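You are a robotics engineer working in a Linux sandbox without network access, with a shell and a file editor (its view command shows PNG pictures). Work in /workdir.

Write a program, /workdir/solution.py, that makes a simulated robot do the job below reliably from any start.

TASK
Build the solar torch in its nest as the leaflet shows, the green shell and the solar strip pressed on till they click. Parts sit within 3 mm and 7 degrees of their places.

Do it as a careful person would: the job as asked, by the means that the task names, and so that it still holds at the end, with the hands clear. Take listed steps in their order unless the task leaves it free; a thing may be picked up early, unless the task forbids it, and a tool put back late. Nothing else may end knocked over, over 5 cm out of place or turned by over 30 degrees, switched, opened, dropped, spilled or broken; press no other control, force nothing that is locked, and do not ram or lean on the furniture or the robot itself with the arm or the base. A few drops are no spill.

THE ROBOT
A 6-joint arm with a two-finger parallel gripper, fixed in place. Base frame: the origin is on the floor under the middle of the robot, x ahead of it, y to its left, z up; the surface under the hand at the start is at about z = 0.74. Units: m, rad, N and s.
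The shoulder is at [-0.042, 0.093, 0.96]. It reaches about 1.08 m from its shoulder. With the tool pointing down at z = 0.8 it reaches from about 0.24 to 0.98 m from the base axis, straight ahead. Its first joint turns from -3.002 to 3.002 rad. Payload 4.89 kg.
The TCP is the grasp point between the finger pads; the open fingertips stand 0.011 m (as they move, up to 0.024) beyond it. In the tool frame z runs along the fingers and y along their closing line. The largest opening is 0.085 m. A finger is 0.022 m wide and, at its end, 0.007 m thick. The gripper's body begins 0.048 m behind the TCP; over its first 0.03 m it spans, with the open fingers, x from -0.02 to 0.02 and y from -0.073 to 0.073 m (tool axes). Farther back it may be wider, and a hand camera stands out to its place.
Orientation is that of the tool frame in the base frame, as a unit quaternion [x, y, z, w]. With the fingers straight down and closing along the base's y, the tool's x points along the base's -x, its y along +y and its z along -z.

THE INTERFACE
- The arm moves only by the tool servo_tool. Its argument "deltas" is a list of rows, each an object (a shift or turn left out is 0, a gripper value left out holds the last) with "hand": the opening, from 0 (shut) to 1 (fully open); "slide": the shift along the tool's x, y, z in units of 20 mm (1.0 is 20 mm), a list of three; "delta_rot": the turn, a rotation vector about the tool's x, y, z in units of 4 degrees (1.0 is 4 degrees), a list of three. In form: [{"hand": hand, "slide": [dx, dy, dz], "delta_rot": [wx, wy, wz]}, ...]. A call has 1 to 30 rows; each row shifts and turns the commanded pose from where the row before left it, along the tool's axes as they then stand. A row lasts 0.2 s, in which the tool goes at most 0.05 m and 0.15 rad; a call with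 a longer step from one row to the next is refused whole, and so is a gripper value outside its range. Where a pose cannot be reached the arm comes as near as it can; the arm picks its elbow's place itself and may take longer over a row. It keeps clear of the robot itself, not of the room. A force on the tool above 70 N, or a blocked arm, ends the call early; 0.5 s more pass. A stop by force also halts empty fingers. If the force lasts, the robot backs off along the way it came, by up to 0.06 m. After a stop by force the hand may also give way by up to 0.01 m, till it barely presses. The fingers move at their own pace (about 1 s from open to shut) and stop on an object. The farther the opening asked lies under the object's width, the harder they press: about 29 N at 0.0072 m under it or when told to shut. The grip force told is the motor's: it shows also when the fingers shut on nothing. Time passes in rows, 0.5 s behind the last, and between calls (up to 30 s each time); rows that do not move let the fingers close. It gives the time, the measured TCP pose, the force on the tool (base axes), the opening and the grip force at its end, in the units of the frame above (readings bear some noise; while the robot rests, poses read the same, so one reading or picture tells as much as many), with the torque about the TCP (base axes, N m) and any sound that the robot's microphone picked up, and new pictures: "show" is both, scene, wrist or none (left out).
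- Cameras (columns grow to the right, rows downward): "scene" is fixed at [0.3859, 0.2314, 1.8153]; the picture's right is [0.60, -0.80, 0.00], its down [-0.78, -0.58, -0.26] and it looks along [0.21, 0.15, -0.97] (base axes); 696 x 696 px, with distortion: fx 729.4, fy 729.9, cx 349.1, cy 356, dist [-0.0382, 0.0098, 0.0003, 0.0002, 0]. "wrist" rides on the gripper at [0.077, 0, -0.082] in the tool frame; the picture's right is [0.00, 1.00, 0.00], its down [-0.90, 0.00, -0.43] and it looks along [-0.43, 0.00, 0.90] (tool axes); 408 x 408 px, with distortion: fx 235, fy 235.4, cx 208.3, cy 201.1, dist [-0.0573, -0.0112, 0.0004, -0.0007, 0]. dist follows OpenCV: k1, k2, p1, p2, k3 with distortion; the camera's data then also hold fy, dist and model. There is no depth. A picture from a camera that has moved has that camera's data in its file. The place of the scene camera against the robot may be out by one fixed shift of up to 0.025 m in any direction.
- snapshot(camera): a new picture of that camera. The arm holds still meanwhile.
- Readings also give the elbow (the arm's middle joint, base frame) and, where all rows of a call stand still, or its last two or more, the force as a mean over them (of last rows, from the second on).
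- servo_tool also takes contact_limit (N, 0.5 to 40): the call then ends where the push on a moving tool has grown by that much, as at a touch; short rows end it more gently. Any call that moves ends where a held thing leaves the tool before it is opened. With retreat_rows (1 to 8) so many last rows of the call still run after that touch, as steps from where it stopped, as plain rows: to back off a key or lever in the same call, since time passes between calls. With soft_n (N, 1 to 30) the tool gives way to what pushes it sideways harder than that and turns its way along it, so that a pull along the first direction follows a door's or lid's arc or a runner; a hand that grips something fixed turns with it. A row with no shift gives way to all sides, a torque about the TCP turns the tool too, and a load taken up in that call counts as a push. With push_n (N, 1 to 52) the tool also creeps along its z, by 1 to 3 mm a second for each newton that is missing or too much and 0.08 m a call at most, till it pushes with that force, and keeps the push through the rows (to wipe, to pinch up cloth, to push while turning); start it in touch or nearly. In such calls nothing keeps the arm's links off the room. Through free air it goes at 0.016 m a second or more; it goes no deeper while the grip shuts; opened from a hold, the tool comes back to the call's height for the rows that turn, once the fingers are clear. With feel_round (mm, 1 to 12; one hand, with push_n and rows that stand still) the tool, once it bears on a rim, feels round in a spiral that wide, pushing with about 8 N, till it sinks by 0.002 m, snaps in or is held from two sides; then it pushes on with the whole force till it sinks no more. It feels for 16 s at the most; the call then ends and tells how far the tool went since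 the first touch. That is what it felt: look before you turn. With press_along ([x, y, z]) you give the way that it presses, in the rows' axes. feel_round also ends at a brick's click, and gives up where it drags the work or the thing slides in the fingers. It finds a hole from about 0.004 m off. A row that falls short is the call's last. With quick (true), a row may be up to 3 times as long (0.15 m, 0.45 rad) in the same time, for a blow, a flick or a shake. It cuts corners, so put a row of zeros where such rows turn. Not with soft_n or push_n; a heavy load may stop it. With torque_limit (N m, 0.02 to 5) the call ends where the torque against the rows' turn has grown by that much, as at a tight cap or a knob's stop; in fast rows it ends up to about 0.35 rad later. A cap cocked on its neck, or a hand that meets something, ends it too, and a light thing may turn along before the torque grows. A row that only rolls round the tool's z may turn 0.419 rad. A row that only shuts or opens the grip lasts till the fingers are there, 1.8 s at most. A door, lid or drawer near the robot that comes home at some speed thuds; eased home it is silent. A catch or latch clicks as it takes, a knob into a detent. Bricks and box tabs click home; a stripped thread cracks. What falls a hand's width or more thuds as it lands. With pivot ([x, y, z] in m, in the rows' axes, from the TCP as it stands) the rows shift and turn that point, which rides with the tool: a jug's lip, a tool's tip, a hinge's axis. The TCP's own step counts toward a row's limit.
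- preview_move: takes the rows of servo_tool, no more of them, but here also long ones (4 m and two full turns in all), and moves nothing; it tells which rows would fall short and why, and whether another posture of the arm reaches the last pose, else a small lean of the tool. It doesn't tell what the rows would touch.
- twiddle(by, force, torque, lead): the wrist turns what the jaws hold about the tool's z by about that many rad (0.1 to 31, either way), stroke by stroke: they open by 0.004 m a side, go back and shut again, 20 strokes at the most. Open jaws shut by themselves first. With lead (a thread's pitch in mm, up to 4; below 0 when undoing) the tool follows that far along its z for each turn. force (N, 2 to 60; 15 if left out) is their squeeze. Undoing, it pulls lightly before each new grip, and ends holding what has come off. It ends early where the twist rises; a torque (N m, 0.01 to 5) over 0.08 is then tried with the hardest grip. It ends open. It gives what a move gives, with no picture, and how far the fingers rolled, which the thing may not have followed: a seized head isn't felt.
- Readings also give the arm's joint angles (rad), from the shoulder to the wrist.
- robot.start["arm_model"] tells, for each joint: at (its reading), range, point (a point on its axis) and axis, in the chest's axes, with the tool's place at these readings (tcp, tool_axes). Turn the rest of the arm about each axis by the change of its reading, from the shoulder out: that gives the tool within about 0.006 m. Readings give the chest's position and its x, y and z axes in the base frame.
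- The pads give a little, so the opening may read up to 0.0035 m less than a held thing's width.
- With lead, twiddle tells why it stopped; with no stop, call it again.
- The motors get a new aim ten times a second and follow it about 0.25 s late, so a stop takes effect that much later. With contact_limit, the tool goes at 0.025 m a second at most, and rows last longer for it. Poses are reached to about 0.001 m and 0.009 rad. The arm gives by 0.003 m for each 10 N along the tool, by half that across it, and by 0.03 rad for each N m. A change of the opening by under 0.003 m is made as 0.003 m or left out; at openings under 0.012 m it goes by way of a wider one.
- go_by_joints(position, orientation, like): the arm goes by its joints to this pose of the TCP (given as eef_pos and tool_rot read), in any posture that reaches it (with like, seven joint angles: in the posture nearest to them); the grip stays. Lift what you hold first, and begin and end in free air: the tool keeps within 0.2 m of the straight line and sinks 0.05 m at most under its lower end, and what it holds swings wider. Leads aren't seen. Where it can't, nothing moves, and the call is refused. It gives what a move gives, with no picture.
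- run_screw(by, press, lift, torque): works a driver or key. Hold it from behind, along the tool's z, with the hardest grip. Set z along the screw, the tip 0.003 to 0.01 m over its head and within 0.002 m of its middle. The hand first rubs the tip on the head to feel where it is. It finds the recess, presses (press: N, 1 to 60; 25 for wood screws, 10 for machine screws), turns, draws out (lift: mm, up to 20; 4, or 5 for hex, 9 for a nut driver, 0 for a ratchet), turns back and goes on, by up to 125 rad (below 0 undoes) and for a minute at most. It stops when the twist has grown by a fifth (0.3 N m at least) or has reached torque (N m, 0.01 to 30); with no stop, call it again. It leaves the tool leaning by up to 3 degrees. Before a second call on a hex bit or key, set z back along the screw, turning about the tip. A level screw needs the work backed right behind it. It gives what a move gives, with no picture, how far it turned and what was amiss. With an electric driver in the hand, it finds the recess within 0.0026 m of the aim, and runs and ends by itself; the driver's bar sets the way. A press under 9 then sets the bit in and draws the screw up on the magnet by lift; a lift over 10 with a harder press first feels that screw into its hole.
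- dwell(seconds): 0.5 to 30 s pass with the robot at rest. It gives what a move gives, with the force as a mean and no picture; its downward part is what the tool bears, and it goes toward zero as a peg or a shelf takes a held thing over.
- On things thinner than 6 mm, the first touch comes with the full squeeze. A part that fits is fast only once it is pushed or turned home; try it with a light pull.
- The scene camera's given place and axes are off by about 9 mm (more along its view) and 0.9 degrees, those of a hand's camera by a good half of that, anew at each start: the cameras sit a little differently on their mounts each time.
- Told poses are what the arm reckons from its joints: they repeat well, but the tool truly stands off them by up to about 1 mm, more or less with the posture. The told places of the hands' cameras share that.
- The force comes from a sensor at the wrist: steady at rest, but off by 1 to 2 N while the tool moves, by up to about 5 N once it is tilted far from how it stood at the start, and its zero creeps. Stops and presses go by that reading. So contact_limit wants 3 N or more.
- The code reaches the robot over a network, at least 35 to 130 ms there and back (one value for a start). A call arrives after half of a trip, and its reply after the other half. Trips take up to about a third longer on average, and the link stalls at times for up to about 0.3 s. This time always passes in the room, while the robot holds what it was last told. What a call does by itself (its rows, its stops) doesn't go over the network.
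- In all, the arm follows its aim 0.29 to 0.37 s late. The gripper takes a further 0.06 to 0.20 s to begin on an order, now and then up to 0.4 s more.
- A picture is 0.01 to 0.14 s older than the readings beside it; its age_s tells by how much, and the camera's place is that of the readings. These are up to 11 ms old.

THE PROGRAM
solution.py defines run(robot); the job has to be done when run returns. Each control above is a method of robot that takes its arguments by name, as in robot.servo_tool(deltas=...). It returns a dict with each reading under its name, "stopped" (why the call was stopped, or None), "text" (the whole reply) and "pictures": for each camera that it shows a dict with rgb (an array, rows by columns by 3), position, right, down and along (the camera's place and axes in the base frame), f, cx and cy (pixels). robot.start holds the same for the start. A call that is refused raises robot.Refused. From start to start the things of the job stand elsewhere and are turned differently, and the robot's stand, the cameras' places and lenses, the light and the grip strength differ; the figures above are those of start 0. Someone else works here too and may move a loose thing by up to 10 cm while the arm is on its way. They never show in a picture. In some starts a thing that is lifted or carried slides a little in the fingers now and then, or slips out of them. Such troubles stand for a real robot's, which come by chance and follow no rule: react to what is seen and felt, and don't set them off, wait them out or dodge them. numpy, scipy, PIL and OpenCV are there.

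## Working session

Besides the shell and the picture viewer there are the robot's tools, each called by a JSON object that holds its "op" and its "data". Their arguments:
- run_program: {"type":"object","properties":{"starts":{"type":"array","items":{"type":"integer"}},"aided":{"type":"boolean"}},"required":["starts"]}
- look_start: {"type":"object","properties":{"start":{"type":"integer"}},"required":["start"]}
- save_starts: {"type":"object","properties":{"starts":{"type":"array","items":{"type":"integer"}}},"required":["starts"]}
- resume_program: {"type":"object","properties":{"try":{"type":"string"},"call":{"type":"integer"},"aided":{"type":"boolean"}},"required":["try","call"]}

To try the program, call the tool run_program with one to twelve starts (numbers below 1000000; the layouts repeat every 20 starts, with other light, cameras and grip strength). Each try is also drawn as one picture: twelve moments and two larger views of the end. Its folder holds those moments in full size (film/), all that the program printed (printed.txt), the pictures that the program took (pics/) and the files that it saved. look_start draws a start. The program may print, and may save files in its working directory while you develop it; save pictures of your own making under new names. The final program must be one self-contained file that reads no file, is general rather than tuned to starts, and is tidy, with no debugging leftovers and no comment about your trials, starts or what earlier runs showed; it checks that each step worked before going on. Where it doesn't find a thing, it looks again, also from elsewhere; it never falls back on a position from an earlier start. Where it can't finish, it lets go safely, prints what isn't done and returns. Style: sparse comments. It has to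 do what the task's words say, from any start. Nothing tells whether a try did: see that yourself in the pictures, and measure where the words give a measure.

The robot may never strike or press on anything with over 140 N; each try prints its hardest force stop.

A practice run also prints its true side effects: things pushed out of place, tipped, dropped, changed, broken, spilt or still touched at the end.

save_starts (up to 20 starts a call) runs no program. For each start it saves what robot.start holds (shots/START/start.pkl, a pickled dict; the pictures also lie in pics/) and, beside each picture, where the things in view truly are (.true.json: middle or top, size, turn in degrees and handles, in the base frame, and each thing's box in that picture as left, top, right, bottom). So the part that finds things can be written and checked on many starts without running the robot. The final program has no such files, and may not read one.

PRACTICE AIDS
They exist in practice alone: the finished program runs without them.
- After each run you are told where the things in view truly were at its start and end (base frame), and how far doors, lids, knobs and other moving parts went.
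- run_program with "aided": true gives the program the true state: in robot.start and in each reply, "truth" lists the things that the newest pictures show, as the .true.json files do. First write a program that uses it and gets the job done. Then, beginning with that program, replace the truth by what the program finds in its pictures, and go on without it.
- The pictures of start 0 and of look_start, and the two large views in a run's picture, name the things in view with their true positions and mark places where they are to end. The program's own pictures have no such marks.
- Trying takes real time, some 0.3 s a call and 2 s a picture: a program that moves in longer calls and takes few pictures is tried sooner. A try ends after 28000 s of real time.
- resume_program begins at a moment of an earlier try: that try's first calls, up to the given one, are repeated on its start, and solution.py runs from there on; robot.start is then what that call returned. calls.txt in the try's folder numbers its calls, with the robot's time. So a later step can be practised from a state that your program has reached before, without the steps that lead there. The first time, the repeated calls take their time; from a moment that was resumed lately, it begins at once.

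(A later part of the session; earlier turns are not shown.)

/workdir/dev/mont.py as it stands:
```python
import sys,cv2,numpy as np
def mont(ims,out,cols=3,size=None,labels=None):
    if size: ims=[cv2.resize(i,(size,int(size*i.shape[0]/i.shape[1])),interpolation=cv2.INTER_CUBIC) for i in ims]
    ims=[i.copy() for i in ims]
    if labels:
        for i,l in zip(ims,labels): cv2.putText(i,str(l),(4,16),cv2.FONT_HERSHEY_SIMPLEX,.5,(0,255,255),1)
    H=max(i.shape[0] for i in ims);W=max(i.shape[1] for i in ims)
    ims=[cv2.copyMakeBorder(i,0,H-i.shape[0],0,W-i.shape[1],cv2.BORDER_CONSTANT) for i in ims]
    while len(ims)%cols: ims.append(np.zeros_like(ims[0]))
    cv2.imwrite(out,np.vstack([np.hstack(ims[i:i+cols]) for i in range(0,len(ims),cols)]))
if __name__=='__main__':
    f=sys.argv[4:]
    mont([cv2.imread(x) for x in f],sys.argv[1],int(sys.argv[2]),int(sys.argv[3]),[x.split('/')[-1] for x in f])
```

View /workdir/pics/a.png

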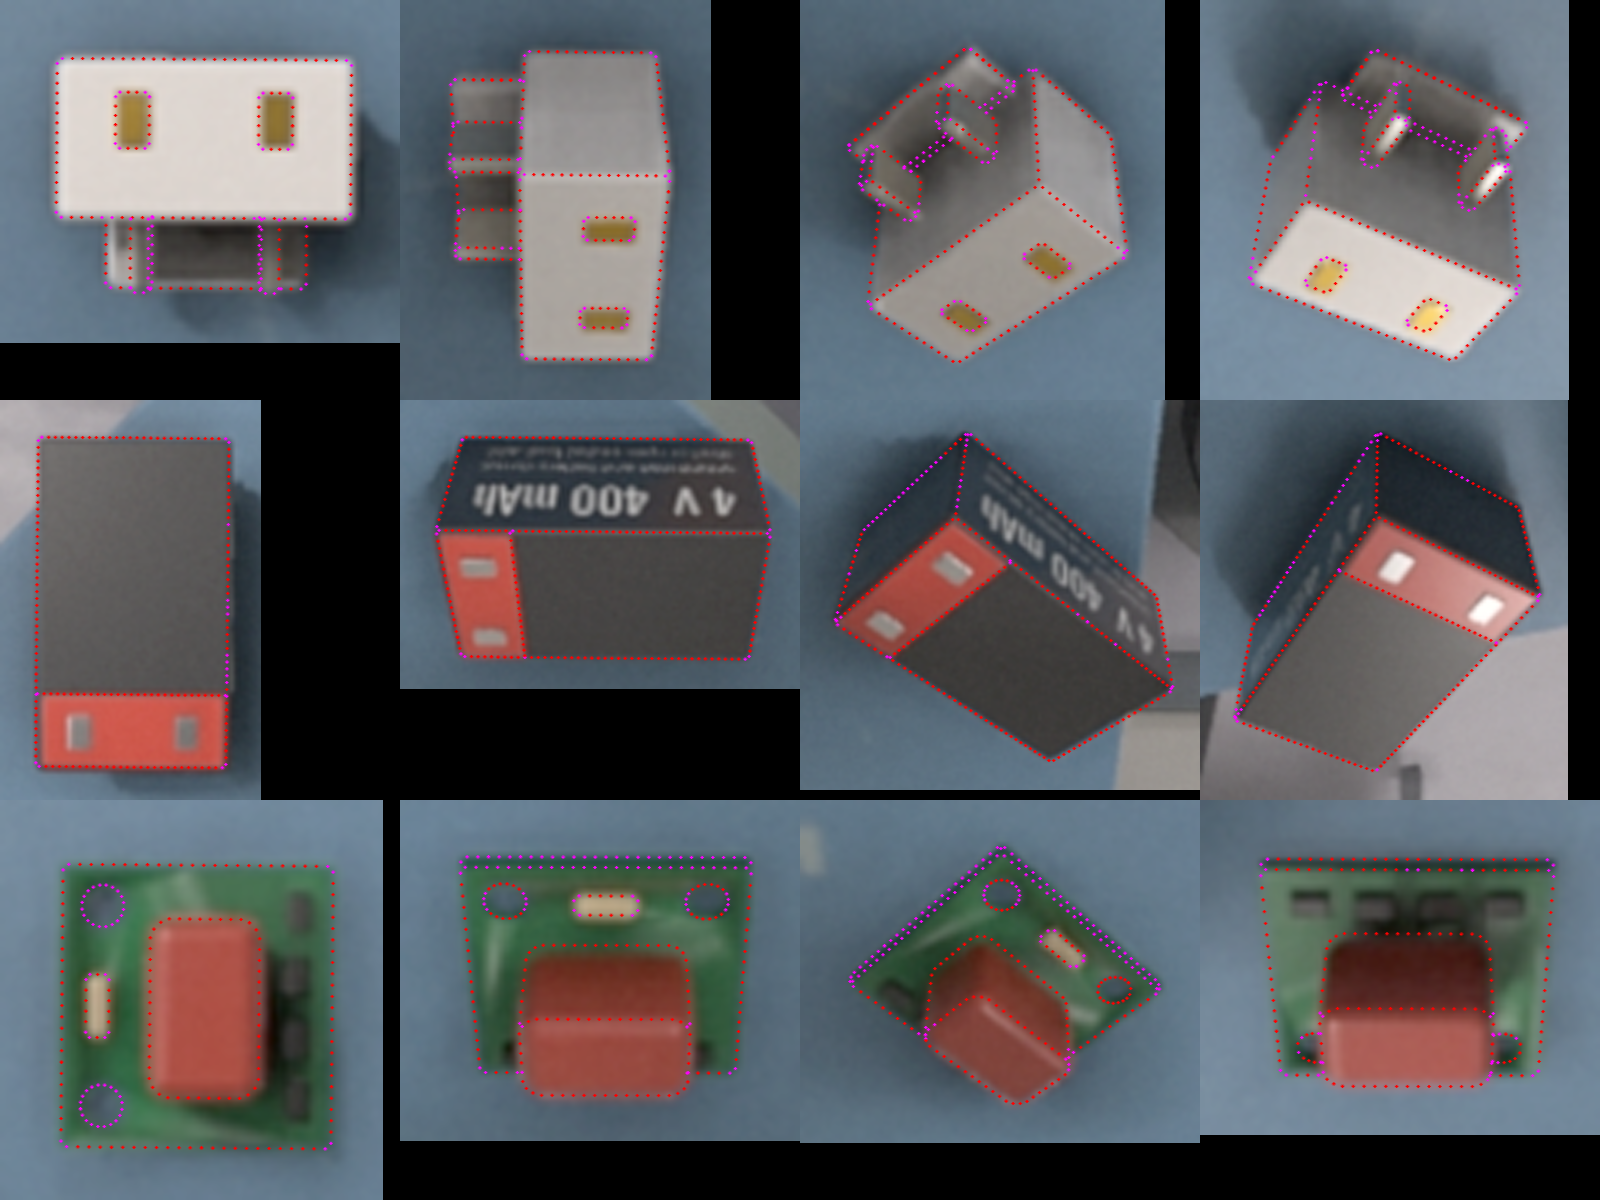

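```bash
cd /workdir; ls; ls dev runs; wc -l dev/*.py; cat dev/vis.py
```

```text
dev
pics
runs
shots
solution.py
start0
dev:
base.py
cam.py
low0.pkl
mont.py
nest0.pkl
t_low.py
t_low2.py
t_nest.py
t_parts.py
tune.py
vis.py

runs:
002_start0
003_start0
004_start0
005_start0
006_start0
   43 dev/base.py
   12 dev/cam.py
   13 dev/mont.py
   31 dev/t_low.py
    7 dev/t_low2.py
   38 dev/t_nest.py
   20 dev/t_parts.py
   73 dev/tune.py
  209 dev/vis.py
  446 total
import cv2
import numpy as np
from scipy.spatial import ConvexHull
from scipy.spatial.transform import Rotation

MM = 0.001


def rot(vector):
    return cv2.Rodrigues(np.array(vector, float))[0]


def frame(shift=(0, 0, 0), turn=(0, 0, 0)):
    pose = np.eye(4)
    pose[:3, :3] = rot(turn)
    pose[:3, 3] = shift
    return pose


def flat(x, y, z, yaw):
    return frame((x, y, z), (0, 0, yaw))


def inv(pose):
    out = np.eye(4)
    out[:3, :3] = pose[:3, :3].T
    out[:3, 3] = -pose[:3, :3].T @ pose[:3, 3]
    return out


def apply(pose, points):
    return np.asarray(points) @ pose[:3, :3].T + pose[:3, 3]


def wrap(angle):
    return (angle + np.pi) % (2 * np.pi) - np.pi


def yaw_of(pose):
    return np.arctan2(pose[1, 0], pose[0, 0])


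def unit(v):
    return v / (np.linalg.norm(v, axis=-1, keepdims=True) + 1e-12)


def box(x0, x1, y0, y1, z0, z1):
    return np.array([(x, y, z) for x in (x0, x1) for y in (y0, y1) for z in (z0, z1)], float)


class Model:
    """Convex solids and drawn lines, given in mm.

    A solid is (points, colour) or (points, colour, False) if it only hides things.
    A line is (points, normal of the surface that it lies on).
    """

    def __init__(self, solids, lines=()):
        points, ends, normals, planes, self.solids = [], [], [], [], []
        count = 0
        for corners, colour, *quiet in solids:
            corners = np.array(corners, float) * MM
            hull = ConvexHull(corners)
            faces = hull.equations
            planes.append(faces[np.unique(faces.round(5), axis=0, return_index=True)[1]])
            self.solids.append((corners, colour))
            if not quiet:
                for i, others in enumerate(hull.neighbors):
                    for k, j in enumerate(others):
                        if i < j and faces[i, :3] @ faces[j, :3] < 0.9999:
                            ends.append(np.delete(hull.simplices[i], k) + count)
                            normals.append((faces[i, :3], faces[j, :3]))
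            points.append(corners)
            count += len(corners)
        for path, normal in lines:
            for i in range(len(path) - 1):
                ends.append((count + i, count + i + 1))
                normals.append((normal, normal))
            points.append(np.array(path, float) * MM)
            count += len(path)
        self.points = np.vstack(points)
        self.ends = np.array(ends, int).reshape(-1, 2)
        self.normals = np.array(normals, float).reshape(-1, 2, 3)
        bend = (self.normals[:, 0] * self.normals[:, 1]).sum(1)
        self.sharp = (bend < 0.6) | (bend > 0.99995)
        self.planes = np.vstack(planes)
        self.first = np.cumsum([0] + [len(p) for p in planes[:-1]])

    def cast(self, eye, points, grow=-0.00012):
        """For each ray from eye to a point, where it enters each solid (inf if it misses)."""
        height = self.planes[:, :3] @ eye + self.planes[:, 3] - grow
        rate = (points - eye) @ self.planes[:, :3].T
        rate[np.abs(rate) < 1e-12] = 1e-12
        t = -height / rate
        enter = np.maximum.reduceat(np.where(rate < 0, t, -np.inf), self.first, axis=1)
        leave = np.minimum.reduceat(np.where(rate > 0, t, np.inf), self.first, axis=1)
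        return np.where((enter < leave) & (leave > 0), enter, np.inf)

    def hides(self, eye, points, grow=-0.00012):
        return self.cast(eye, points, grow).min(1) < 1

    def depth(self, points):
        """Signed distance of points from the model, or a little less."""
        return np.maximum.reduceat(points @ self.planes[:, :3].T + self.planes[:, 3], self.first, axis=1).min(1)

    def outline(self, eye, focal, spacing):
        """Samples of the edges seen from eye, as (two corner indices, share of the way)."""
        a, b = self.points[self.ends[:, 0]], self.points[self.ends[:, 1]]
        facing = (self.normals * unit(eye - (a + b) / 2)[:, None]).sum(2)
        seen = (facing[:, 0] * facing[:, 1] < 0) | (self.sharp & (facing.max(1) > 0.05))
        length = np.linalg.norm(unit(a - eye) - unit(b - eye), axis=1) * focal
        counts = np.where(seen & (length > 0.8), np.ceil(length / spacing), 0).astype(int)
        edge = np.repeat(np.arange(len(counts)), counts)
        share = (np.arange(len(edge)) - np.repeat(np.cumsum(counts) - counts, counts) + 0.5) / counts[edge]
        free = ~self.hides(eye, a[edge] + (b - a)[edge] * share[:, None])
        return self.ends[edge[free]], share[free]


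class View:
    """A picture with its lens and the pose that its camera was told to have."""

    def __init__(self, picture):
        self.rgb = np.asarray(picture["rgb"], np.float32)
        red, green, blue = np.moveaxis(self.rgb, 2, 0)
        self.image = np.dstack([(red + green + blue) / 3, 0.7 * (red - green), 0.8 * ((red + green) / 2 - blue)])
        self.size = np.array(self.rgb.shape[1::-1])
        self.focal = np.array([picture["f"], picture.get("fy", picture["f"])])
        self.centre = np.array([picture["cx"], picture["cy"]])
        self.dist = np.array(picture.get("dist", np.zeros(5)), float)
        self.told = np.eye(4)
        self.told[:3, :3] = Rotation.from_matrix(np.array([picture[k] for k in ("right", "down", "along")]).T).as_matrix()
        self.told[:3, 3] = picture["position"]
        self.pose = self.told

    def project(self, points):
        """Pixels of points in the camera's frame."""
        x, y = (points[:, :2] / np.maximum(points[:, 2:], 1e-4)).T
        k1, k2, p1, p2, k3 = self.dist
        r = np.minimum(x * x + y * y, 2.2)
        gain = 1 + r * (k1 + r * (k2 + r * k3))
        return self.centre + self.focal * np.stack([x * gain + 2 * p1 * x * y + p2 * (r + 2 * x * x),
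                                                    y * gain + p1 * (r + 2 * y * y) + 2 * p2 * x * y], 1)

    def pixels(self, points):
        return self.project(apply(inv(self.pose), np.reshape(points, (-1, 3))))

    def rays(self, pixels):
        matrix = np.array([[self.focal[0], 0, self.centre[0]], [0, self.focal[1], self.centre[1]], [0, 0, 1]])
        xy = cv2.undistortPoints(np.array(pixels, float).reshape(-1, 1, 2), matrix, self.dist).reshape(-1, 2)
        return np.c_[xy, np.ones(len(xy))] @ self.pose[:3, :3].T

    def ground(self, pixels, height):
        rays, eye = self.rays(pixels), self.pose[:3, 3]
        return eye + rays * ((height - eye[2]) / np.minimum(rays[:, 2], -1e-3))[:, None]

    def inside(self, pixels, margin=2):
        return ((pixels > margin) & (pixels < self.size - 1 - margin)).all(1)


def sample(image, pixels):
    pixels = np.asarray(pixels, np.float32)
    return cv2.remap(image, pixels[..., 0], pixels[..., 1], cv2.INTER_CUBIC, borderMode=cv2.BORDER_REPLICATE)


class Match:
    """A model's visible edges, each paired with the nearby edge of the picture."""

    def __init__(self, view, model, pose, reach, screens=(), spacing=2.0):
        self.view = view
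        eye = inv(pose)[:3, 3]
        ends, share = model.outline(eye, view.focal[0], spacing)
        a, b = model.points[ends[:, 0]], model.points[ends[:, 1]]
        points = a + (b - a) * share[:, None]
        seen = apply(pose, points)
        pixels = view.project(seen)
        keep = view.inside(pixels, 3) & (seen[:, 2] > 0.02)
        self.total = len(points)
        for screen, place, margin in screens:
            back = inv(place)
            keep &= ~screen.hides(back[:3, 3], apply(back, seen), margin)
        along = unit(view.project(apply(pose, points + 1e-4 * unit(b - a))) - pixels)[keep]
        self.ends, self.share, self.points, pixels = ends[keep], share[keep], points[keep], pixels[keep]
        self.normal = along @ np.array([[0, 1], [-1, 0]])
        self.pixels = self.target = pixels
        self.weight = self.clear = np.zeros(len(pixels))
        if len(pixels) == 0:
            return
        apart = pixels[None] - pixels[:, None]
        across = np.abs((apart * self.normal[:, None]).sum(2))
        beside = np.abs((apart * along[:, None]).sum(2)) < 0.6 * spacing
        room = np.where(beside & (across > 0.35), across, 99).min(1)
        self.clear = np.interp(room, [1.6, 3.2], [0.1, 1])
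        steps = np.arange(-np.ceil(reach) - 1.5, np.ceil(reach) + 1.6, 0.5)
        line = pixels[:, None] + self.normal[:, None] * steps[None, :, None]
        profile = sum(sample(view.image, line + along[:, None] * t) for t in (-0.9, 0, 0.9)) / 3
        slope = np.linalg.norm(profile[:, 3:] - profile[:, :-3], axis=2) / 1.5
        where = (steps[3:] + steps[:-3]) / 2
        mid = slope[:, 1:-1]
        peak = (mid >= slope[:, :-2]) & (mid > slope[:, 2:])
        merit = np.where(peak, np.sqrt(mid) * np.exp(-0.5 * (where[1:-1] / (0.7 * reach)) ** 2), 0)
        best, rows = merit.argmax(1) + 1, np.arange(len(pixels))
        left, top, right = slope[rows, best - 1], slope[rows, best], slope[rows, best + 1]
        offset = where[best] + 0.25 * np.clip((left - right) / np.minimum(left - 2 * top + right, -1e-6), -1, 1)
        self.target = pixels + self.normal * offset[:, None]
        self.weight = self.clear * (merit.max(1) > 0) * np.interp(top, [2.5, 6, 14], [0, 0.5, 1])

    def errors(self, pose, points=None):
        pixels = self.view.project(apply(pose, self.points if points is None else points))
        return ((pixels - self.target) * self.normal).sum(1)
```

```bash
cd /workdir; cat dev/tune.py dev/base.py; cat solution.py | tail -120
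```

```text
import sys,pickle; sys.path.insert(0,'/workdir/dev')
from vis import *
from mont import mont
np.set_printoptions(precision=3,suppress=True,linewidth=200)
def load(run): return pickle.load(open(f'/workdir/runs/{run}/log.pkl','rb'))
def fr(x): return frame(x[:3],x[3:])
def tune(build,par,free,views,pose,fix,pose_sig,fix_sig=0,view_sig=(3e-4,1e-3),reaches=(6,4,3,2,1.5,1.5,1.5),screens=None,verbose=True):
    """fit pose, hand-eye, model parameters and small per-view shifts"""
    n=len(views); k=len(free)
    x=np.zeros(12+k+6*n)
    sig=np.r_[np.maximum(pose_sig,1e-8)*np.ones(6),np.maximum(fix_sig,1e-8)*np.ones(6),np.full(k,3.0),np.tile([view_sig[0]]*3+[view_sig[1]]*3,n)]
    def P(x): 
        p=dict(par)
        for i,f in enumerate(free): p[f]=par[f]+x[12+i]
        return p
    def obj(x):
        T=pose@frame(turn=x[3:6]); T[:3,3]+=x[:3]; return T
    def T(x,i): return inv(views[i].told@fr(fix+x[6:12])@fr(x[12+k+6*i:18+k+6*i]))@obj(x)
    for reach in reaches:
        m=Model(*build(P(x)))
        def pts(p):
            s,l=build(p); return np.vstack([np.array(a[0],float) for a in s]+[np.array(a[0],float) for a in l])*MM
        dP=[]
        for j in range(k):
            y=x.copy(); y[12+j]+=1e-3; dP.append((pts(P(y))-m.points)/1e-3)
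        M=[Match(v,m,T(x,i),reach,screens(v,fr(fix+x[6:12])) if screens else ()) for i,v in enumerate(views)]
        x0=x.copy()
        def res(x,i):
            V=m.points+sum(dP[j]*(x[12+j]-x0[12+j]) for j in range(k)); c=M[i]
            return c.errors(T(x,i),V[c.ends[:,0]]*(1-c.share[:,None])+V[c.ends[:,1]]*c.share[:,None])
        for it in range(3):
            H=np.diag(1/sig**2); g=x/sig**2; rms=[]
            for i in range(n):
                r=res(x,i); idx=list(range(12+k))+list(range(12+k+6*i,18+k+6*i)); J=[]
                for j in idx:
                    y=x.copy(); h=1e-6 if not 12<=j<12+k else 1e-3; y[j]+=h; J.append((res(y,i)-r)/h)
                J=np.array(J).T; w=M[i].weight/(1+(r/(0.25*reach))**2)**2
                H[np.ix_(idx,idx)]+=J.T@(J*w[:,None]); g[idx]+=J.T@(w*r)
                rms.append(np.median(np.abs(r[M[i].weight>.3])) if (M[i].weight>.3).any() else 9)
            x=x-np.linalg.solve(H,g)
    sd=np.sqrt(np.diag(np.linalg.inv(H)))
    if verbose:
        print('med',np.array(rms)); o=obj(x)
        print('pose',o[:3,3]*1e3,np.degrees(Rotation.from_matrix(o[:3,:3]).as_euler('xyz')),'fix',(fix+x[6:12])*1e3,'sd',sd[6:12]*1e3)
        print(', '.join(f'{f}={P(x)[f]:.2f}({sd[12+i]:.2f})' for i,f in enumerate(free)))
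        print('view shifts rms',np.sqrt((x[12+k:].reshape(-1,6)**2).mean(0))*1e3)
    return obj(x),fix+x[6:12],P(x),M
def draw(m,scale=4,pad=10,gamma=.7):
    lo=np.maximum(m.pixels.min(0).astype(int)-pad,0); hi=m.pixels.max(0).astype(int)+pad
    im=(255*(m.view.rgb[lo[1]:hi[1],lo[0]:hi[0],::-1]/255)**gamma).astype(np.uint8)
    if scale>20: scale=scale/max(im.shape[:2])
    im=cv2.resize(im,None,fx=scale,fy=scale,interpolation=cv2.INTER_CUBIC)
    for p,w in zip(m.pixels,m.weight):
        cv2.circle(im,tuple(np.round(((p-lo+.5)*scale-.5)*16).astype(int)),16,(0,0,255) if w>.3 else (255,0,255),-1,cv2.LINE_AA,4)
    return im
def ortho(v,pose,z,xr,yr,s=8,gamma=.7):
    X,Y=np.meshgrid(np.arange(xr[0],xr[1],1/s),np.arange(yr[1],yr[0],-1/s))
    px=v.pixels(apply(pose,np.c_[X.ravel(),Y.ravel(),np.full(X.size,z)]*MM)).reshape(*X.shape,2)
    im=(255*(np.clip(sample(v.rgb,px),0,255)[...,::-1]/255)**gamma).astype(np.uint8)
    for x in range(int(np.ceil(xr[0]/10))*10,int(xr[1]),10):
        c=int((x-xr[0])*s); cv2.line(im,(c,0),(c,10),(255,255,255)); cv2.putText(im,str(x),(c-8,22),0,.4,(255,255,255))
        for y in range(int(np.ceil(yr[0]/10))*10,int(yr[1]),10): cv2.drawMarker(im,(c,int((yr[1]-y)*s)),(0,0,255),0,5)
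    return im
MOUNT=frame((.0769,0,-.0815),(0,np.radians(-25.51),0))@frame(turn=(0,0,np.pi/2))
def prism(axis,outline,a,b):
    return np.array([np.insert(np.array(p,float),axis,t) for p in outline for t in (a,b)])
FIX0=np.array([1.80,-1.50,10.6,-7.3,1.2,-4.4])*1e-3
def views(L,idx,fix=FIX0):
    V=[View(L[i][1]['pictures']['wrist']) for i in idx]
    for v in V: v.pose=v.told@fr(fix)
    return V
FING=Model([(box(-14,14,s*42,s*75,-60,11.5),0,0) for s in (1,-1)])
def fing(v,F): return [(FING,inv(MOUNT@F),0.002)]
import numpy as np, cv2, pickle, json
from scipy.spatial.transform import Rotation as Rot
np.set_printoptions(linewidth=200, suppress=True)
def rot(v): return Rot.from_rotvec(v).as_matrix()
def down(yaw, tilt=0.0):
    c, s = np.cos(yaw), np.sin(yaw)
    return np.array([[-c, -s, 0], [-s, c, 0], [0, 0, -1.0]]) @ rot([0, tilt, 0])
def wrap(a): return (a + np.pi) % (2 * np.pi) - np.pi
def q1(p): return np.arctan2(p[1], p[0] - .06) - np.arcsin(.1333 / np.hypot(p[1], p[0] - .06))
def ext(gap): return np.interp(gap, [0, .009, .017, .030, .042, .051, .0685, .0853], [.0241, .0245, .0244, .0235, .0223, .0209, .017, .011])
CAM = np.array([0.077, 0, -0.082]); ALONG = np.array([-0.432, 0, 0.902])
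class Arm:
    def __init__(s, robot):
        s.r = robot; s.last = robot.start
        s.p = np.array(s.last['eef_pos'], float); s.R = Rot.from_quat(s.last['tool_rot']).as_matrix()
        s.yaw = np.arctan2(-s.R[0, 1], s.R[1, 1]); s.tilt = 0.0; s.R = down(s.yaw)
    def go(s, p, yaw=None, tilt=None, hand=None, show=None, step=0.04, settle=0, **k):
        p = np.array(p, float)
        yaw = s.yaw if yaw is None else q1(p) + wrap(yaw - q1(p))
        tilt = s.tilt if tilt is None else tilt
        n = max(1, int(np.ceil(max(np.linalg.norm(p - s.p) / step, (abs(yaw - s.yaw) + abs(tilt - s.tilt)) / .14))))
        rows = []; R = s.R; p0 = s.p
        for i in range(1, n + 1):
            Rn = down(s.yaw + (yaw - s.yaw) * i / n, s.tilt + (tilt - s.tilt) * i / n)
            row = {'slide': list(map(float, R.T @ (p - s.p) / n / .02)), 'delta_rot': list(map(float, Rot.from_matrix(R.T @ Rn).as_rotvec() / np.radians(4)))}
            if hand is not None: row['hand'] = hand
            rows.append(row); R = Rn
        rows += [{}] * settle
        s.p, s.R, s.yaw, s.tilt = p, R, yaw, tilt
        while rows:
            kw = dict(k)
            if show and len(rows) <= 30: kw['show'] = show
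            s.last = s.r.servo_tool(deltas=rows[:30], **kw); rows = rows[30:]
            if s.last['stopped']:
                u = (p - p0) / (np.linalg.norm(p - p0) + 1e-9)
                s.p = p0 + u * (u @ (np.array(s.last['eef_pos']) - p0))
                break
        return s.last
    def hand(s, gap, **k):
        s.last = s.r.servo_tool(deltas=[{'hand': gap / .085}], **k); return s.last
    def view(s, c, yaw, tilt, dist, **k):
        p = np.array(c) - down(yaw, tilt) @ (CAM + dist * ALONG)
        return s.go(p, yaw, tilt, show='wrist', settle=1, **k)
import numpy as np, cv2, pickle, json
from scipy.spatial.transform import Rotation as Rot
np.set_printoptions(linewidth=200, suppress=True)
def rot(v): return Rot.from_rotvec(v).as_matrix()
def down(yaw, tilt=0.0):
    c, s = np.cos(yaw), np.sin(yaw)
    return np.array([[-c, -s, 0], [-s, c, 0], [0, 0, -1.0]]) @ rot([0, tilt, 0])
def wrap(a): return (a + np.pi) % (2 * np.pi) - np.pi
def q1(p): return np.arctan2(p[1], p[0] - .06) - np.arcsin(.1333 / np.hypot(p[1], p[0] - .06))
def ext(gap): return np.interp(gap, [0, .009, .017, .030, .042, .051, .0685, .0853], [.0241, .0245, .0244, .0235, .0223, .0209, .017, .011])
CAM = np.array([0.077, 0, -0.082]); ALONG = np.array([-0.432, 0, 0.902])
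class Arm:
    def __init__(s, robot):
        s.r = robot; s.last = robot.start
        s.p = np.array(s.last['eef_pos'], float); s.R = Rot.from_quat(s.last['tool_rot']).as_matrix()
        s.yaw = np.arctan2(-s.R[0, 1], s.R[1, 1]); s.tilt = 0.0; s.R = down(s.yaw)
    def go(s, p, yaw=None, tilt=None, hand=None, show=None, step=0.04, settle=0, **k):
        p = np.array(p, float)
        yaw = s.yaw if yaw is None else q1(p) + wrap(yaw - q1(p))
        tilt = s.tilt if tilt is None else tilt
        n = max(1, int(np.ceil(max(np.linalg.norm(p - s.p) / step, (abs(yaw - s.yaw) + abs(tilt - s.tilt)) / .14))))
        rows = []; R = s.R; p0 = s.p
        for i in range(1, n + 1):
            Rn = down(s.yaw + (yaw - s.yaw) * i / n, s.tilt + (tilt - s.tilt) * i / n)
            row = {'slide': list(map(float, R.T @ (p - s.p) / n / .02)), 'delta_rot': list(map(float, Rot.from_matrix(R.T @ Rn).as_rotvec() / np.radians(4)))}
            if hand is not None: row['hand'] = hand
            rows.append(row); R = Rn
        rows += [{}] * settle
        s.p, s.R, s.yaw, s.tilt = p, R, yaw, tilt
        while rows:
            kw = dict(k)
            if show and len(rows) <= 30: kw['show'] = show
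            s.last = s.r.servo_tool(deltas=rows[:30], **kw); rows = rows[30:]
            if s.last['stopped']:
                u = (p - p0) / (np.linalg.norm(p - p0) + 1e-9)
                s.p = p0 + u * (u @ (np.array(s.last['eef_pos']) - p0))
                break
        return s.last
    def hand(s, gap, **k):
        s.last = s.r.servo_tool(deltas=[{'hand': gap / .085}], **k); return s.last
    def view(s, c, yaw, tilt, dist, **k):
        p = np.array(c) - down(yaw, tilt) @ (CAM + dist * ALONG)
        return s.go(p, yaw, tilt, show='wrist', settle=1, **k)

def run(robot):
    a = Arm(robot)
    T = {t['name']: t for t in robot.start['truth']}
    log = []; d = np.radians
    def rec(tag, r):
        log.append((tag, r)); e = Rot.from_matrix(Rot.from_quat(r['tool_rot']).as_matrix() @ a.R.T).as_rotvec()
        print(len(log) - 1, tag, np.round((r['eef_pos'] - a.p) * 1e3, 1), np.round(e * 1e3, 1), r['finger_gap'], r['finger_force'], r['ft_force'], r['stopped'])
    spots = {'switch block': (.55, .05), 'circuit board': (.55, -.05), 'charging pin block': (.65, .0), 'torch battery': (.45, .0), 'lower shell': (.45, .2), 'upper shell': (.35, .4)}
    for n, w, tip, turn in [('switch block', .012, .750, 0), ('circuit board', .010, .746, 0), ('charging pin block', .026, .752, 0), ('torch battery', .026, .752, 0), ('lower shell', .042, .748, 0), ('upper shell', .042, .743, 0)]:
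        c = np.array(T[n]['centre']); y = d(T[n]['yaw'])
        flip = abs(wrap(y - d(45))) > np.pi / 2
        if flip: y += np.pi
        z = tip + ext(w)
        a.go([a.p[0], a.p[1], max(a.p[2], .86)], tilt=0)
        a.go([c[0], c[1], .86], y, 0, hand=(w + .014) / .085)
        a.go([c[0], c[1], z + .03])
        rec(n + ' pre', a.go([c[0], c[1], z], step=.005, contact_limit=6, show='wrist'))
        rec(n + ' grip', a.hand(0, show='wrist'))
        a.go([c[0], c[1], .84])
        rec(n + ' held', a.go([*spots[n], .84], 0, show='wrist'))
        a.go([*spots[n], z + .01])
        rec(n + ' down', a.go([*spots[n], z - .004], step=.002, contact_limit=4))
        a.hand(w + .014)
        a.go([*spots[n], .82]); a.hand(.085)
        c = np.array([*spots[n], .75])
        if 'shell' in n:
            V = [(0, 25.6, .2, 0), (0, 0, .16, .04), (90, 25.6, .135, .06), (90, 25.6, .135, 0), (90, 25.6, .135, -.06), (90, -15, .16, 0.04), (90, -15, .16, -0.04), (-90, -15, .16, .04), (-90, -15, .16, -.04), (-90, 25.6, .18, 0)]
        else:
            V = [(0, 25.6, .13, 0), (0, -15, .13, 0), (45, 0, .13, 0), (90, -15, .13, 0), (135, -15, .13, 0), (-45, 0, .13, 0), (-90, -15, .13, 0), (-150, -15, .13, 0)]
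        for yaw, tilt, dist, off in V:
            rec(n, a.view(c + [off, 0, 0], d(yaw), d(tilt), dist))
    a.go([a.p[0], a.p[1], .88], tilt=0)
    for n in ('round lens', 'lamp cup', 'solar strip'):
        for yaw, tilt, dist in [(45, 25.6, .15), (45, -15, .15), (-45, 0, .16), (0, 0, .15), (100, 0, .16), (-135, -10, .16)]:
            rec(n, a.view(T[n]['centre'], d(yaw), d(tilt), dist))
    pickle.dump(log, open('log.pkl', 'wb'))
```

```bash
cd /workdir; cat dev/t_nest.py dev/t_low.py dev/t_low2.py dev/t_parts.py dev/mont.py; cat shots/0/pics/*scene*.true.json | head -120; ls shots/0 shots/0/pics
```

```text
from tune import *
L=load('004_start0')
V=[View(r['pictures']['wrist']) for t,r in L if t=='nest']
def post(a,b,lo,hi,c):
    s=np.sign(a); return [(a,lo),(b,lo),(b,hi),(a+s*c,hi),(a,hi-c)]
def build(p):
    g=lambda *k:[p[i] for i in k]
    S=[(box(-112,112,-50,50,0,p['H']),0)]
    for s in (1,-1):
        S.append((prism(1,post(s*p['t1'],s*p['t0'],p['H'],p['th'],p['c']),-12,12),0))
    S.append((box(60,72,-12,12,p['H'],p['ph']),0))
    for a,b in ((-74,-58),(2,18)):
        S.append((box(a,b,-p['si'],p['si'],p['H'],p['sl']),0))
        for s in (1,-1): S.append((prism(0,post(s*p['si'],s*p['so'],p['H'],p['sh'],p['c']),a,b),0))
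    return S,[]
par=dict(H=8,t0=95,t1=84.4,th=31.5,ph=12,si=21.4,so=33,sl=23,sh=35,c=1.5)
pose=flat(.5997,.3746,.7395,-np.pi/4)
fix=np.array([ 1.87,-1.521,10.899,-7.292,0.825,-4.115])*1e-3
pose,fix,par,M=tune(build,par,list(par),V,pose,fix,[.01,.01,.002,0.003,0.003,.02],[.004]*3+[.008]*3,view_sig=(1.5e-4,3e-4),reaches=(3,2,1.5,1.5,1.5,1.5))
pickle.dump((pose,fix,par),open('/workdir/dev/nest0.pkl','wb'))
def fb(p):
    S=[];Ln=[]
    for s in (1,-1):
        w,e,c,d=p['w'],p['e'],p['c'],p['d']; x=p['x']; y=p['y']+s*p['g']
        o=[(x-w,e-p['l']),(x-w,e-d),(x-w+c,e),(x+w-c,e),(x+w,e-d),(x+w,e-p['l'])]
        P=prism(1,o,y,y+s*p['t']); P[:,1]+=s*(P[:,2]-e)*p['k']*.01
        S.append((P,0))
        Ln.append(([(x+w,y+s*p['r']+s*(z-e)*p['k']*.01,z) for z in (e-d,e-p['l'])],(1,0,0)))
    return S,Ln
ims=[]
for i in range(8):
    r=L[i][1]; v=View(r['pictures']['wrist']); v.told=MOUNT; g=r['finger_gap']*1e3
    e=np.interp(g,[0, 9, 17, 30, 42, 51, 68.5, 85.3], [24.1, 24.5, 24.4, 23.5, 22.3, 20.9, 17, 11])
    p=dict(w=11,e=e,c=2.5,d=2.5,x=0,y=0,g=g/2,l=37.5,t=7.3,r=1.1,k=0)
    _,_,p,M=tune(fb,p,['e','x','y','g','k','t','r','c','d','l'],[v],np.eye(4),fix,0,0,view_sig=(1e-8,1e-8),reaches=(5,4,3,2,1.5,1.5),verbose=False)
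    print(g,e,' '.join(f'{k}={x:.2f}' for k,x in p.items()))
    ims.append(draw(M[0],900))
mont([ims[i] for i in (0,2,4,6)],'/workdir/pics/a.png',2)
from tune import *
L=load('006_start0'); V=views(L,range(52,62))
XS=[34,39,44,49,54,59,64]
UP=(0,0,1)
def rect(x0,x1,y0,y1,z): return ([(x0,y0,z),(x1,y0,z),(x1,y1,z),(x0,y1,z),(x0,y0,z)],UP)
def build(p,full=True):
    side=[(-84,0),(-84,17),(-82.8,19.8),(-80,p['w'])]+[(x,p[f'w{x}']) for x in XS]+[(p['xs'],p['wh']),(p['xs']+1,p['wb']),(p['xe'],p['wb']),(p['xe'],p['wl'])]
    Ln=[];S=[]
    for s in (1,-1):
        Ln.append(([(x,s*y,0) for x,y in side],UP))
        Ln.append(([(p['xi'],0,0),(p['xi'],s*p['wi'],0),(34,s*p['wi'],0)],UP))
        S.append((box(-84,34,s*18.8,s*21,-10,0),0,0))
        if full:
            Ln.append(([(x,s*y,0) for x,y in [(p['xe'],p['wl']),(p['g1'],p['wl']),(p['g1'],p['gy']),(p['g0'],p['gy']),(p['g0'],p['ry']),(p['r0'],p['ry']),(p['r0'],p['sy']),(p['s0'],p['sy']),(p['s0'],25.5)]],UP))
            for k in 'abcd': Ln.append(([(p['x'+k+'_']+dx,s*y,p['zr']) for dx,y in ((-1.1,18),(-1.1,p['yr']),(1.1,p['yr']),(1.1,18))],UP))
            Ln.append(rect(p['c0'],p['c1'],s*p['cy0'],s*p['cy1'],p['cz']))
    if full:
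        for k in '1234': Ln.append(rect(p['x'+k]-p['t']/2,p['x'+k]+p['t']/2,-17 if k in '12' else -5,17,p['z'+k]))
        Ln.append(rect(p['x5']-p['t']/2,p['x5']+p['t']/2,-12,12,p['z5']))
        Ln.append(rect(p['p0'],p['p1'],-p['py'],p['py'],p['pz']))
        Ln.append(rect(p['q0'],p['q1'],-p['qy'],p['qy'],p['pz']))
    return S,Ln
par=dict(w=21,w34=21,w39=21.7,w44=23.7,w49=25.8,w54=27.2,w59=28,w64=28,wh=28,xs=74,wb=26,xi=-81.3,wi=18.7,xe=84,wl=20.5,g1=80.5,g0=77,gy=23.7,ry=20.5,r0=75,sy=23,s0=69.7,
 xa_=-70,xb_=-62,xc_=-47.5,xd_=-17.5,yr=13.5,zr=0,c0=47,c1=51,cy0=8.5,cy1=21,cz=0,x1=-57,x2=-8.3,x3=-2.5,x4=16.5,x5=44,t=2,z1=-3,z2=-3,z3=-4,z4=-4,z5=-1,p0=23,p1=41,py=8.5,q0=25,q1=39,qy=6.7,pz=-4)
if __name__=='__main__':
    pose=flat(.448,.2008,.7625,0)@frame(turn=(0,-np.radians(4.7),0))
    k=dict(view_sig=(1.5e-4,3e-4),screens=fing); ps=[.01,.01,.005,0.003,0.03,.02]
    pose,fix,par,M=tune(lambda p:build(p,False),par,[],V,pose,FIX0,ps,reaches=(3,2,2),**k)
    pose,fix,par,M=tune(build,par,list(par),V,pose,FIX0,ps,reaches=(2.5,2.5,2,2,1.5,1.5,1.5),**k)
    pickle.dump((pose,par),open('low0.pkl','wb'))
    mont([draw(M[i],950) for i in (2,4,5,8)],'../pics/a.png',2)
from t_low import *
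pose,par=pickle.load(open('low0.pkl','rb'))
par['zr']=par['cz']=0; par['x3']=-2.3; par['z3']=-2;par['z4']=-2
pose=pose@frame((0.0003,0,.0007))
k=dict(view_sig=(1.5e-4,3e-4),screens=fing); ps=[.01,.01,.005,0.003,0.03,.02]
pose,fix,par,M=tune(build,par,[k for k in par if k not in('zr','cz')],V[3:],pose,FIX0,ps,reaches=(2,2,1.5,1.5,1.5),**k)
for i in range(3): tune(build,par,[],[V[i]],pose,FIX0,ps,reaches=(6,4,3,2,1.5),**k)
from tune import *
L=load('006_start0'); UP=(0,0,1)
def rect(x0,x1,y0,y1,z): return ([(x0,y0,z),(x1,y0,z),(x1,y1,z),(x0,y1,z),(x0,y0,z)],UP)
def ring(x,y,z,r,n=10): return ([(x+r*np.cos(a),y+r*np.sin(a),z) for a in np.linspace(0,2*np.pi,n+1)],UP)
k=dict(view_sig=(1.5e-4,3e-4),screens=fing); ps=[.01,.01,.002,0,0,.05]; ims=[]
def pin(p):
    S=[(box(-p['a'],p['a'],-p['w'],p['w'],0,p['h']),0),(box(p['f'],-p['a'],-p['fw'],p['fw'],p['f0'],p['f1']),0)]
    S+=[(box(p['b'],-p['a'],s*p['y0'],s*p['y1'],p['b0'],p['b1']),0) for s in (1,-1)]
    return S,[rect(p['g0'],p['g1'],s*p['gy0'],s*p['gy1'],p['h']+.1) for s in (1,-1)]
par=dict(a=7,w=13,h=21,f=-15,fw=10,f0=0,f1=2,b=-15,y0=5.6,y1=7,b0=7,b1=13,g0=-.5,g1=4,gy0=4.8,gy1=7.8)
_,_,_,M=tune(pin,par,list(par),views(L,range(28,36)),flat(.6465,.001,.74,np.pi),FIX0,ps,reaches=(5,4,3,2,2,1.5,1.5),**k); ims+=[draw(M[i],400) for i in (0,3,4,7)]
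def bat(p): return [(box(-p['a'],p['a'],-p['w'],p['w'],0,p['h']),0)],[([(p['r'],-13,p['h']),(p['r'],13,p['h'])],UP)]
par=dict(a=22.5,w=13,h=22,r=13)
_,_,_,M=tune(bat,par,list(par),views(L,range(40,48)),flat(.4525,.001,.74,0),FIX0,ps,reaches=(5,4,3,2,2,1.5,1.5),**k); ims+=[draw(M[i],400) for i in (0,3,4,7)]
def pcb(p):
    c=1.2; o=[(sx*(p['a']-dx)+p['cx'],sy*(p['b']-dy)+p['cy']) for sx in (1,-1) for sy in (1,-1) for dx,dy in ((c,0),(0,c))]
    return [(box(-p['L'],p['L'],-p['W'],p['W'],0,p['t']),0),(prism(2,o,p['t'],p['h']),0)],[ring(s*p['hx'],p['hy'],p['t'],p['hr']) for s in (1,-1)]+[rect(-3,3,p['ry']-1.1,p['ry']+1.1,p['rz'])]
par=dict(L=13.5,W=13,t=1.6,a=8,b=5,cx=0,cy=0,h=14,hx=9.5,hy=-9,hr=2,ry=-9.5,rz=3)
_,_,_,M=tune(pcb,par,list(par),views(L,range(16,24)),flat(.5505,-.050,.74,0),FIX0,ps,reaches=(5,4,3,2,2,1.5,1.5),**k); ims+=[draw(M[i],400) for i in (0,3,4,6)]
mont(ims,'../pics/a.png',4)
import sys,cv2,numpy as np
def mont(ims,out,cols=3,size=None,labels=None):
    if size: ims=[cv2.resize(i,(size,int(size*i.shape[0]/i.shape[1])),interpolation=cv2.INTER_CUBIC) for i in ims]
    ims=[i.copy() for i in ims]
    if labels:
        for i,l in zip(ims,labels): cv2.putText(i,str(l),(4,16),cv2.FONT_HERSHEY_SIMPLEX,.5,(0,255,255),1)
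    H=max(i.shape[0] for i in ims);W=max(i.shape[1] for i in ims)
    ims=[cv2.copyMakeBorder(i,0,H-i.shape[0],0,W-i.shape[1],cv2.BORDER_CONSTANT) for i in ims]
    while len(ims)%cols: ims.append(np.zeros_like(ims[0]))
    cv2.imwrite(out,np.vstack([np.hstack(ims[i:i+cols]) for i in range(0,len(ims),cols)]))
if __name__=='__main__':
    f=sys.argv[4:]
    mont([cv2.imread(x) for x in f],sys.argv[1],int(sys.argv[2]),int(sys.argv[3]),[x.split('/')[-1] for x in f])
{"time_s": 0.0, "things": [{"name": "lower shell", "centre": [0.568, 0.514, 0.75], "size": [0.168, 0.056, 0.031], "yaw": -34.0, "tilt": 5, "foot_top_z": [0.727, 0.773], "box": [200, 294, 317, 360]}, {"name": "charging pin block", "centre": [0.792, 0.212, 0.751], "size": [0.022, 0.026, 0.021], "yaw": 149.0, "tilt": 0, "foot_top_z": [0.74, 0.761], "box": [497, 322, 517, 344]}, {"name": "torch battery", "centre": [0.726, 0.336, 0.751], "size": [0.045, 0.026, 0.022], "yaw": 118.0, "tilt": 0, "foot_top_z": [0.74, 0.762], "box": [400, 305, 432, 330]}, {"name": "circuit board", "centre": [0.721, 0.454, 0.747], "size": [0.027, 0.026, 0.014], "yaw": 61.0, "tilt": 0, "foot_top_z": [0.74, 0.754], "box": [341, 268, 363, 289]}, {"name": "switch block", "centre": [0.661, 0.409, 0.75], "size": [0.014, 0.012, 0.02], "yaw": -132.0, "tilt": 0, "foot_top_z": [0.74, 0.759], "box": [347, 316, 357, 329]}, {"name": "lamp cup", "centre": [0.743, 0.173, 0.771], "size": [0.045, 0.045, 0.028], "yaw": -135.0, "tilt": 90, "foot_top_z": [0.748, 0.793], "box": [504, 353, 529, 383]}, {"name": "round lens", "centre": [0.699, 0.218, 0.771], "size": [0.045, 0.045, 0.002], "yaw": -45.0, "tilt": 90, "foot_top_z": [0.748, 0.793], "box": [468, 359, 477, 390]}, {"name": "upper shell", "centre": [0.506, 0.736, 0.754], "size": [0.168, 0.056, 0.028], "yaw":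 87.0, "tilt": 0, "foot_top_z": [0.74, 0.768], "box": [71, 233, 170, 323]}, {"name": "solar strip", "centre": [0.818, 0.103, 0.76], "size": [0.088, 0.025, 0.003], "yaw": -45.0, "tilt": 0, "foot_top_z": [0.758, 0.761], "box": [549, 348, 611, 372]}]}shots/0:
pics
start.pkl

shots/0/pics:
000_scene.json
000_scene.png
000_scene.true.json
000_wrist.json
000_wrist.png
000_wrist.true.json
```

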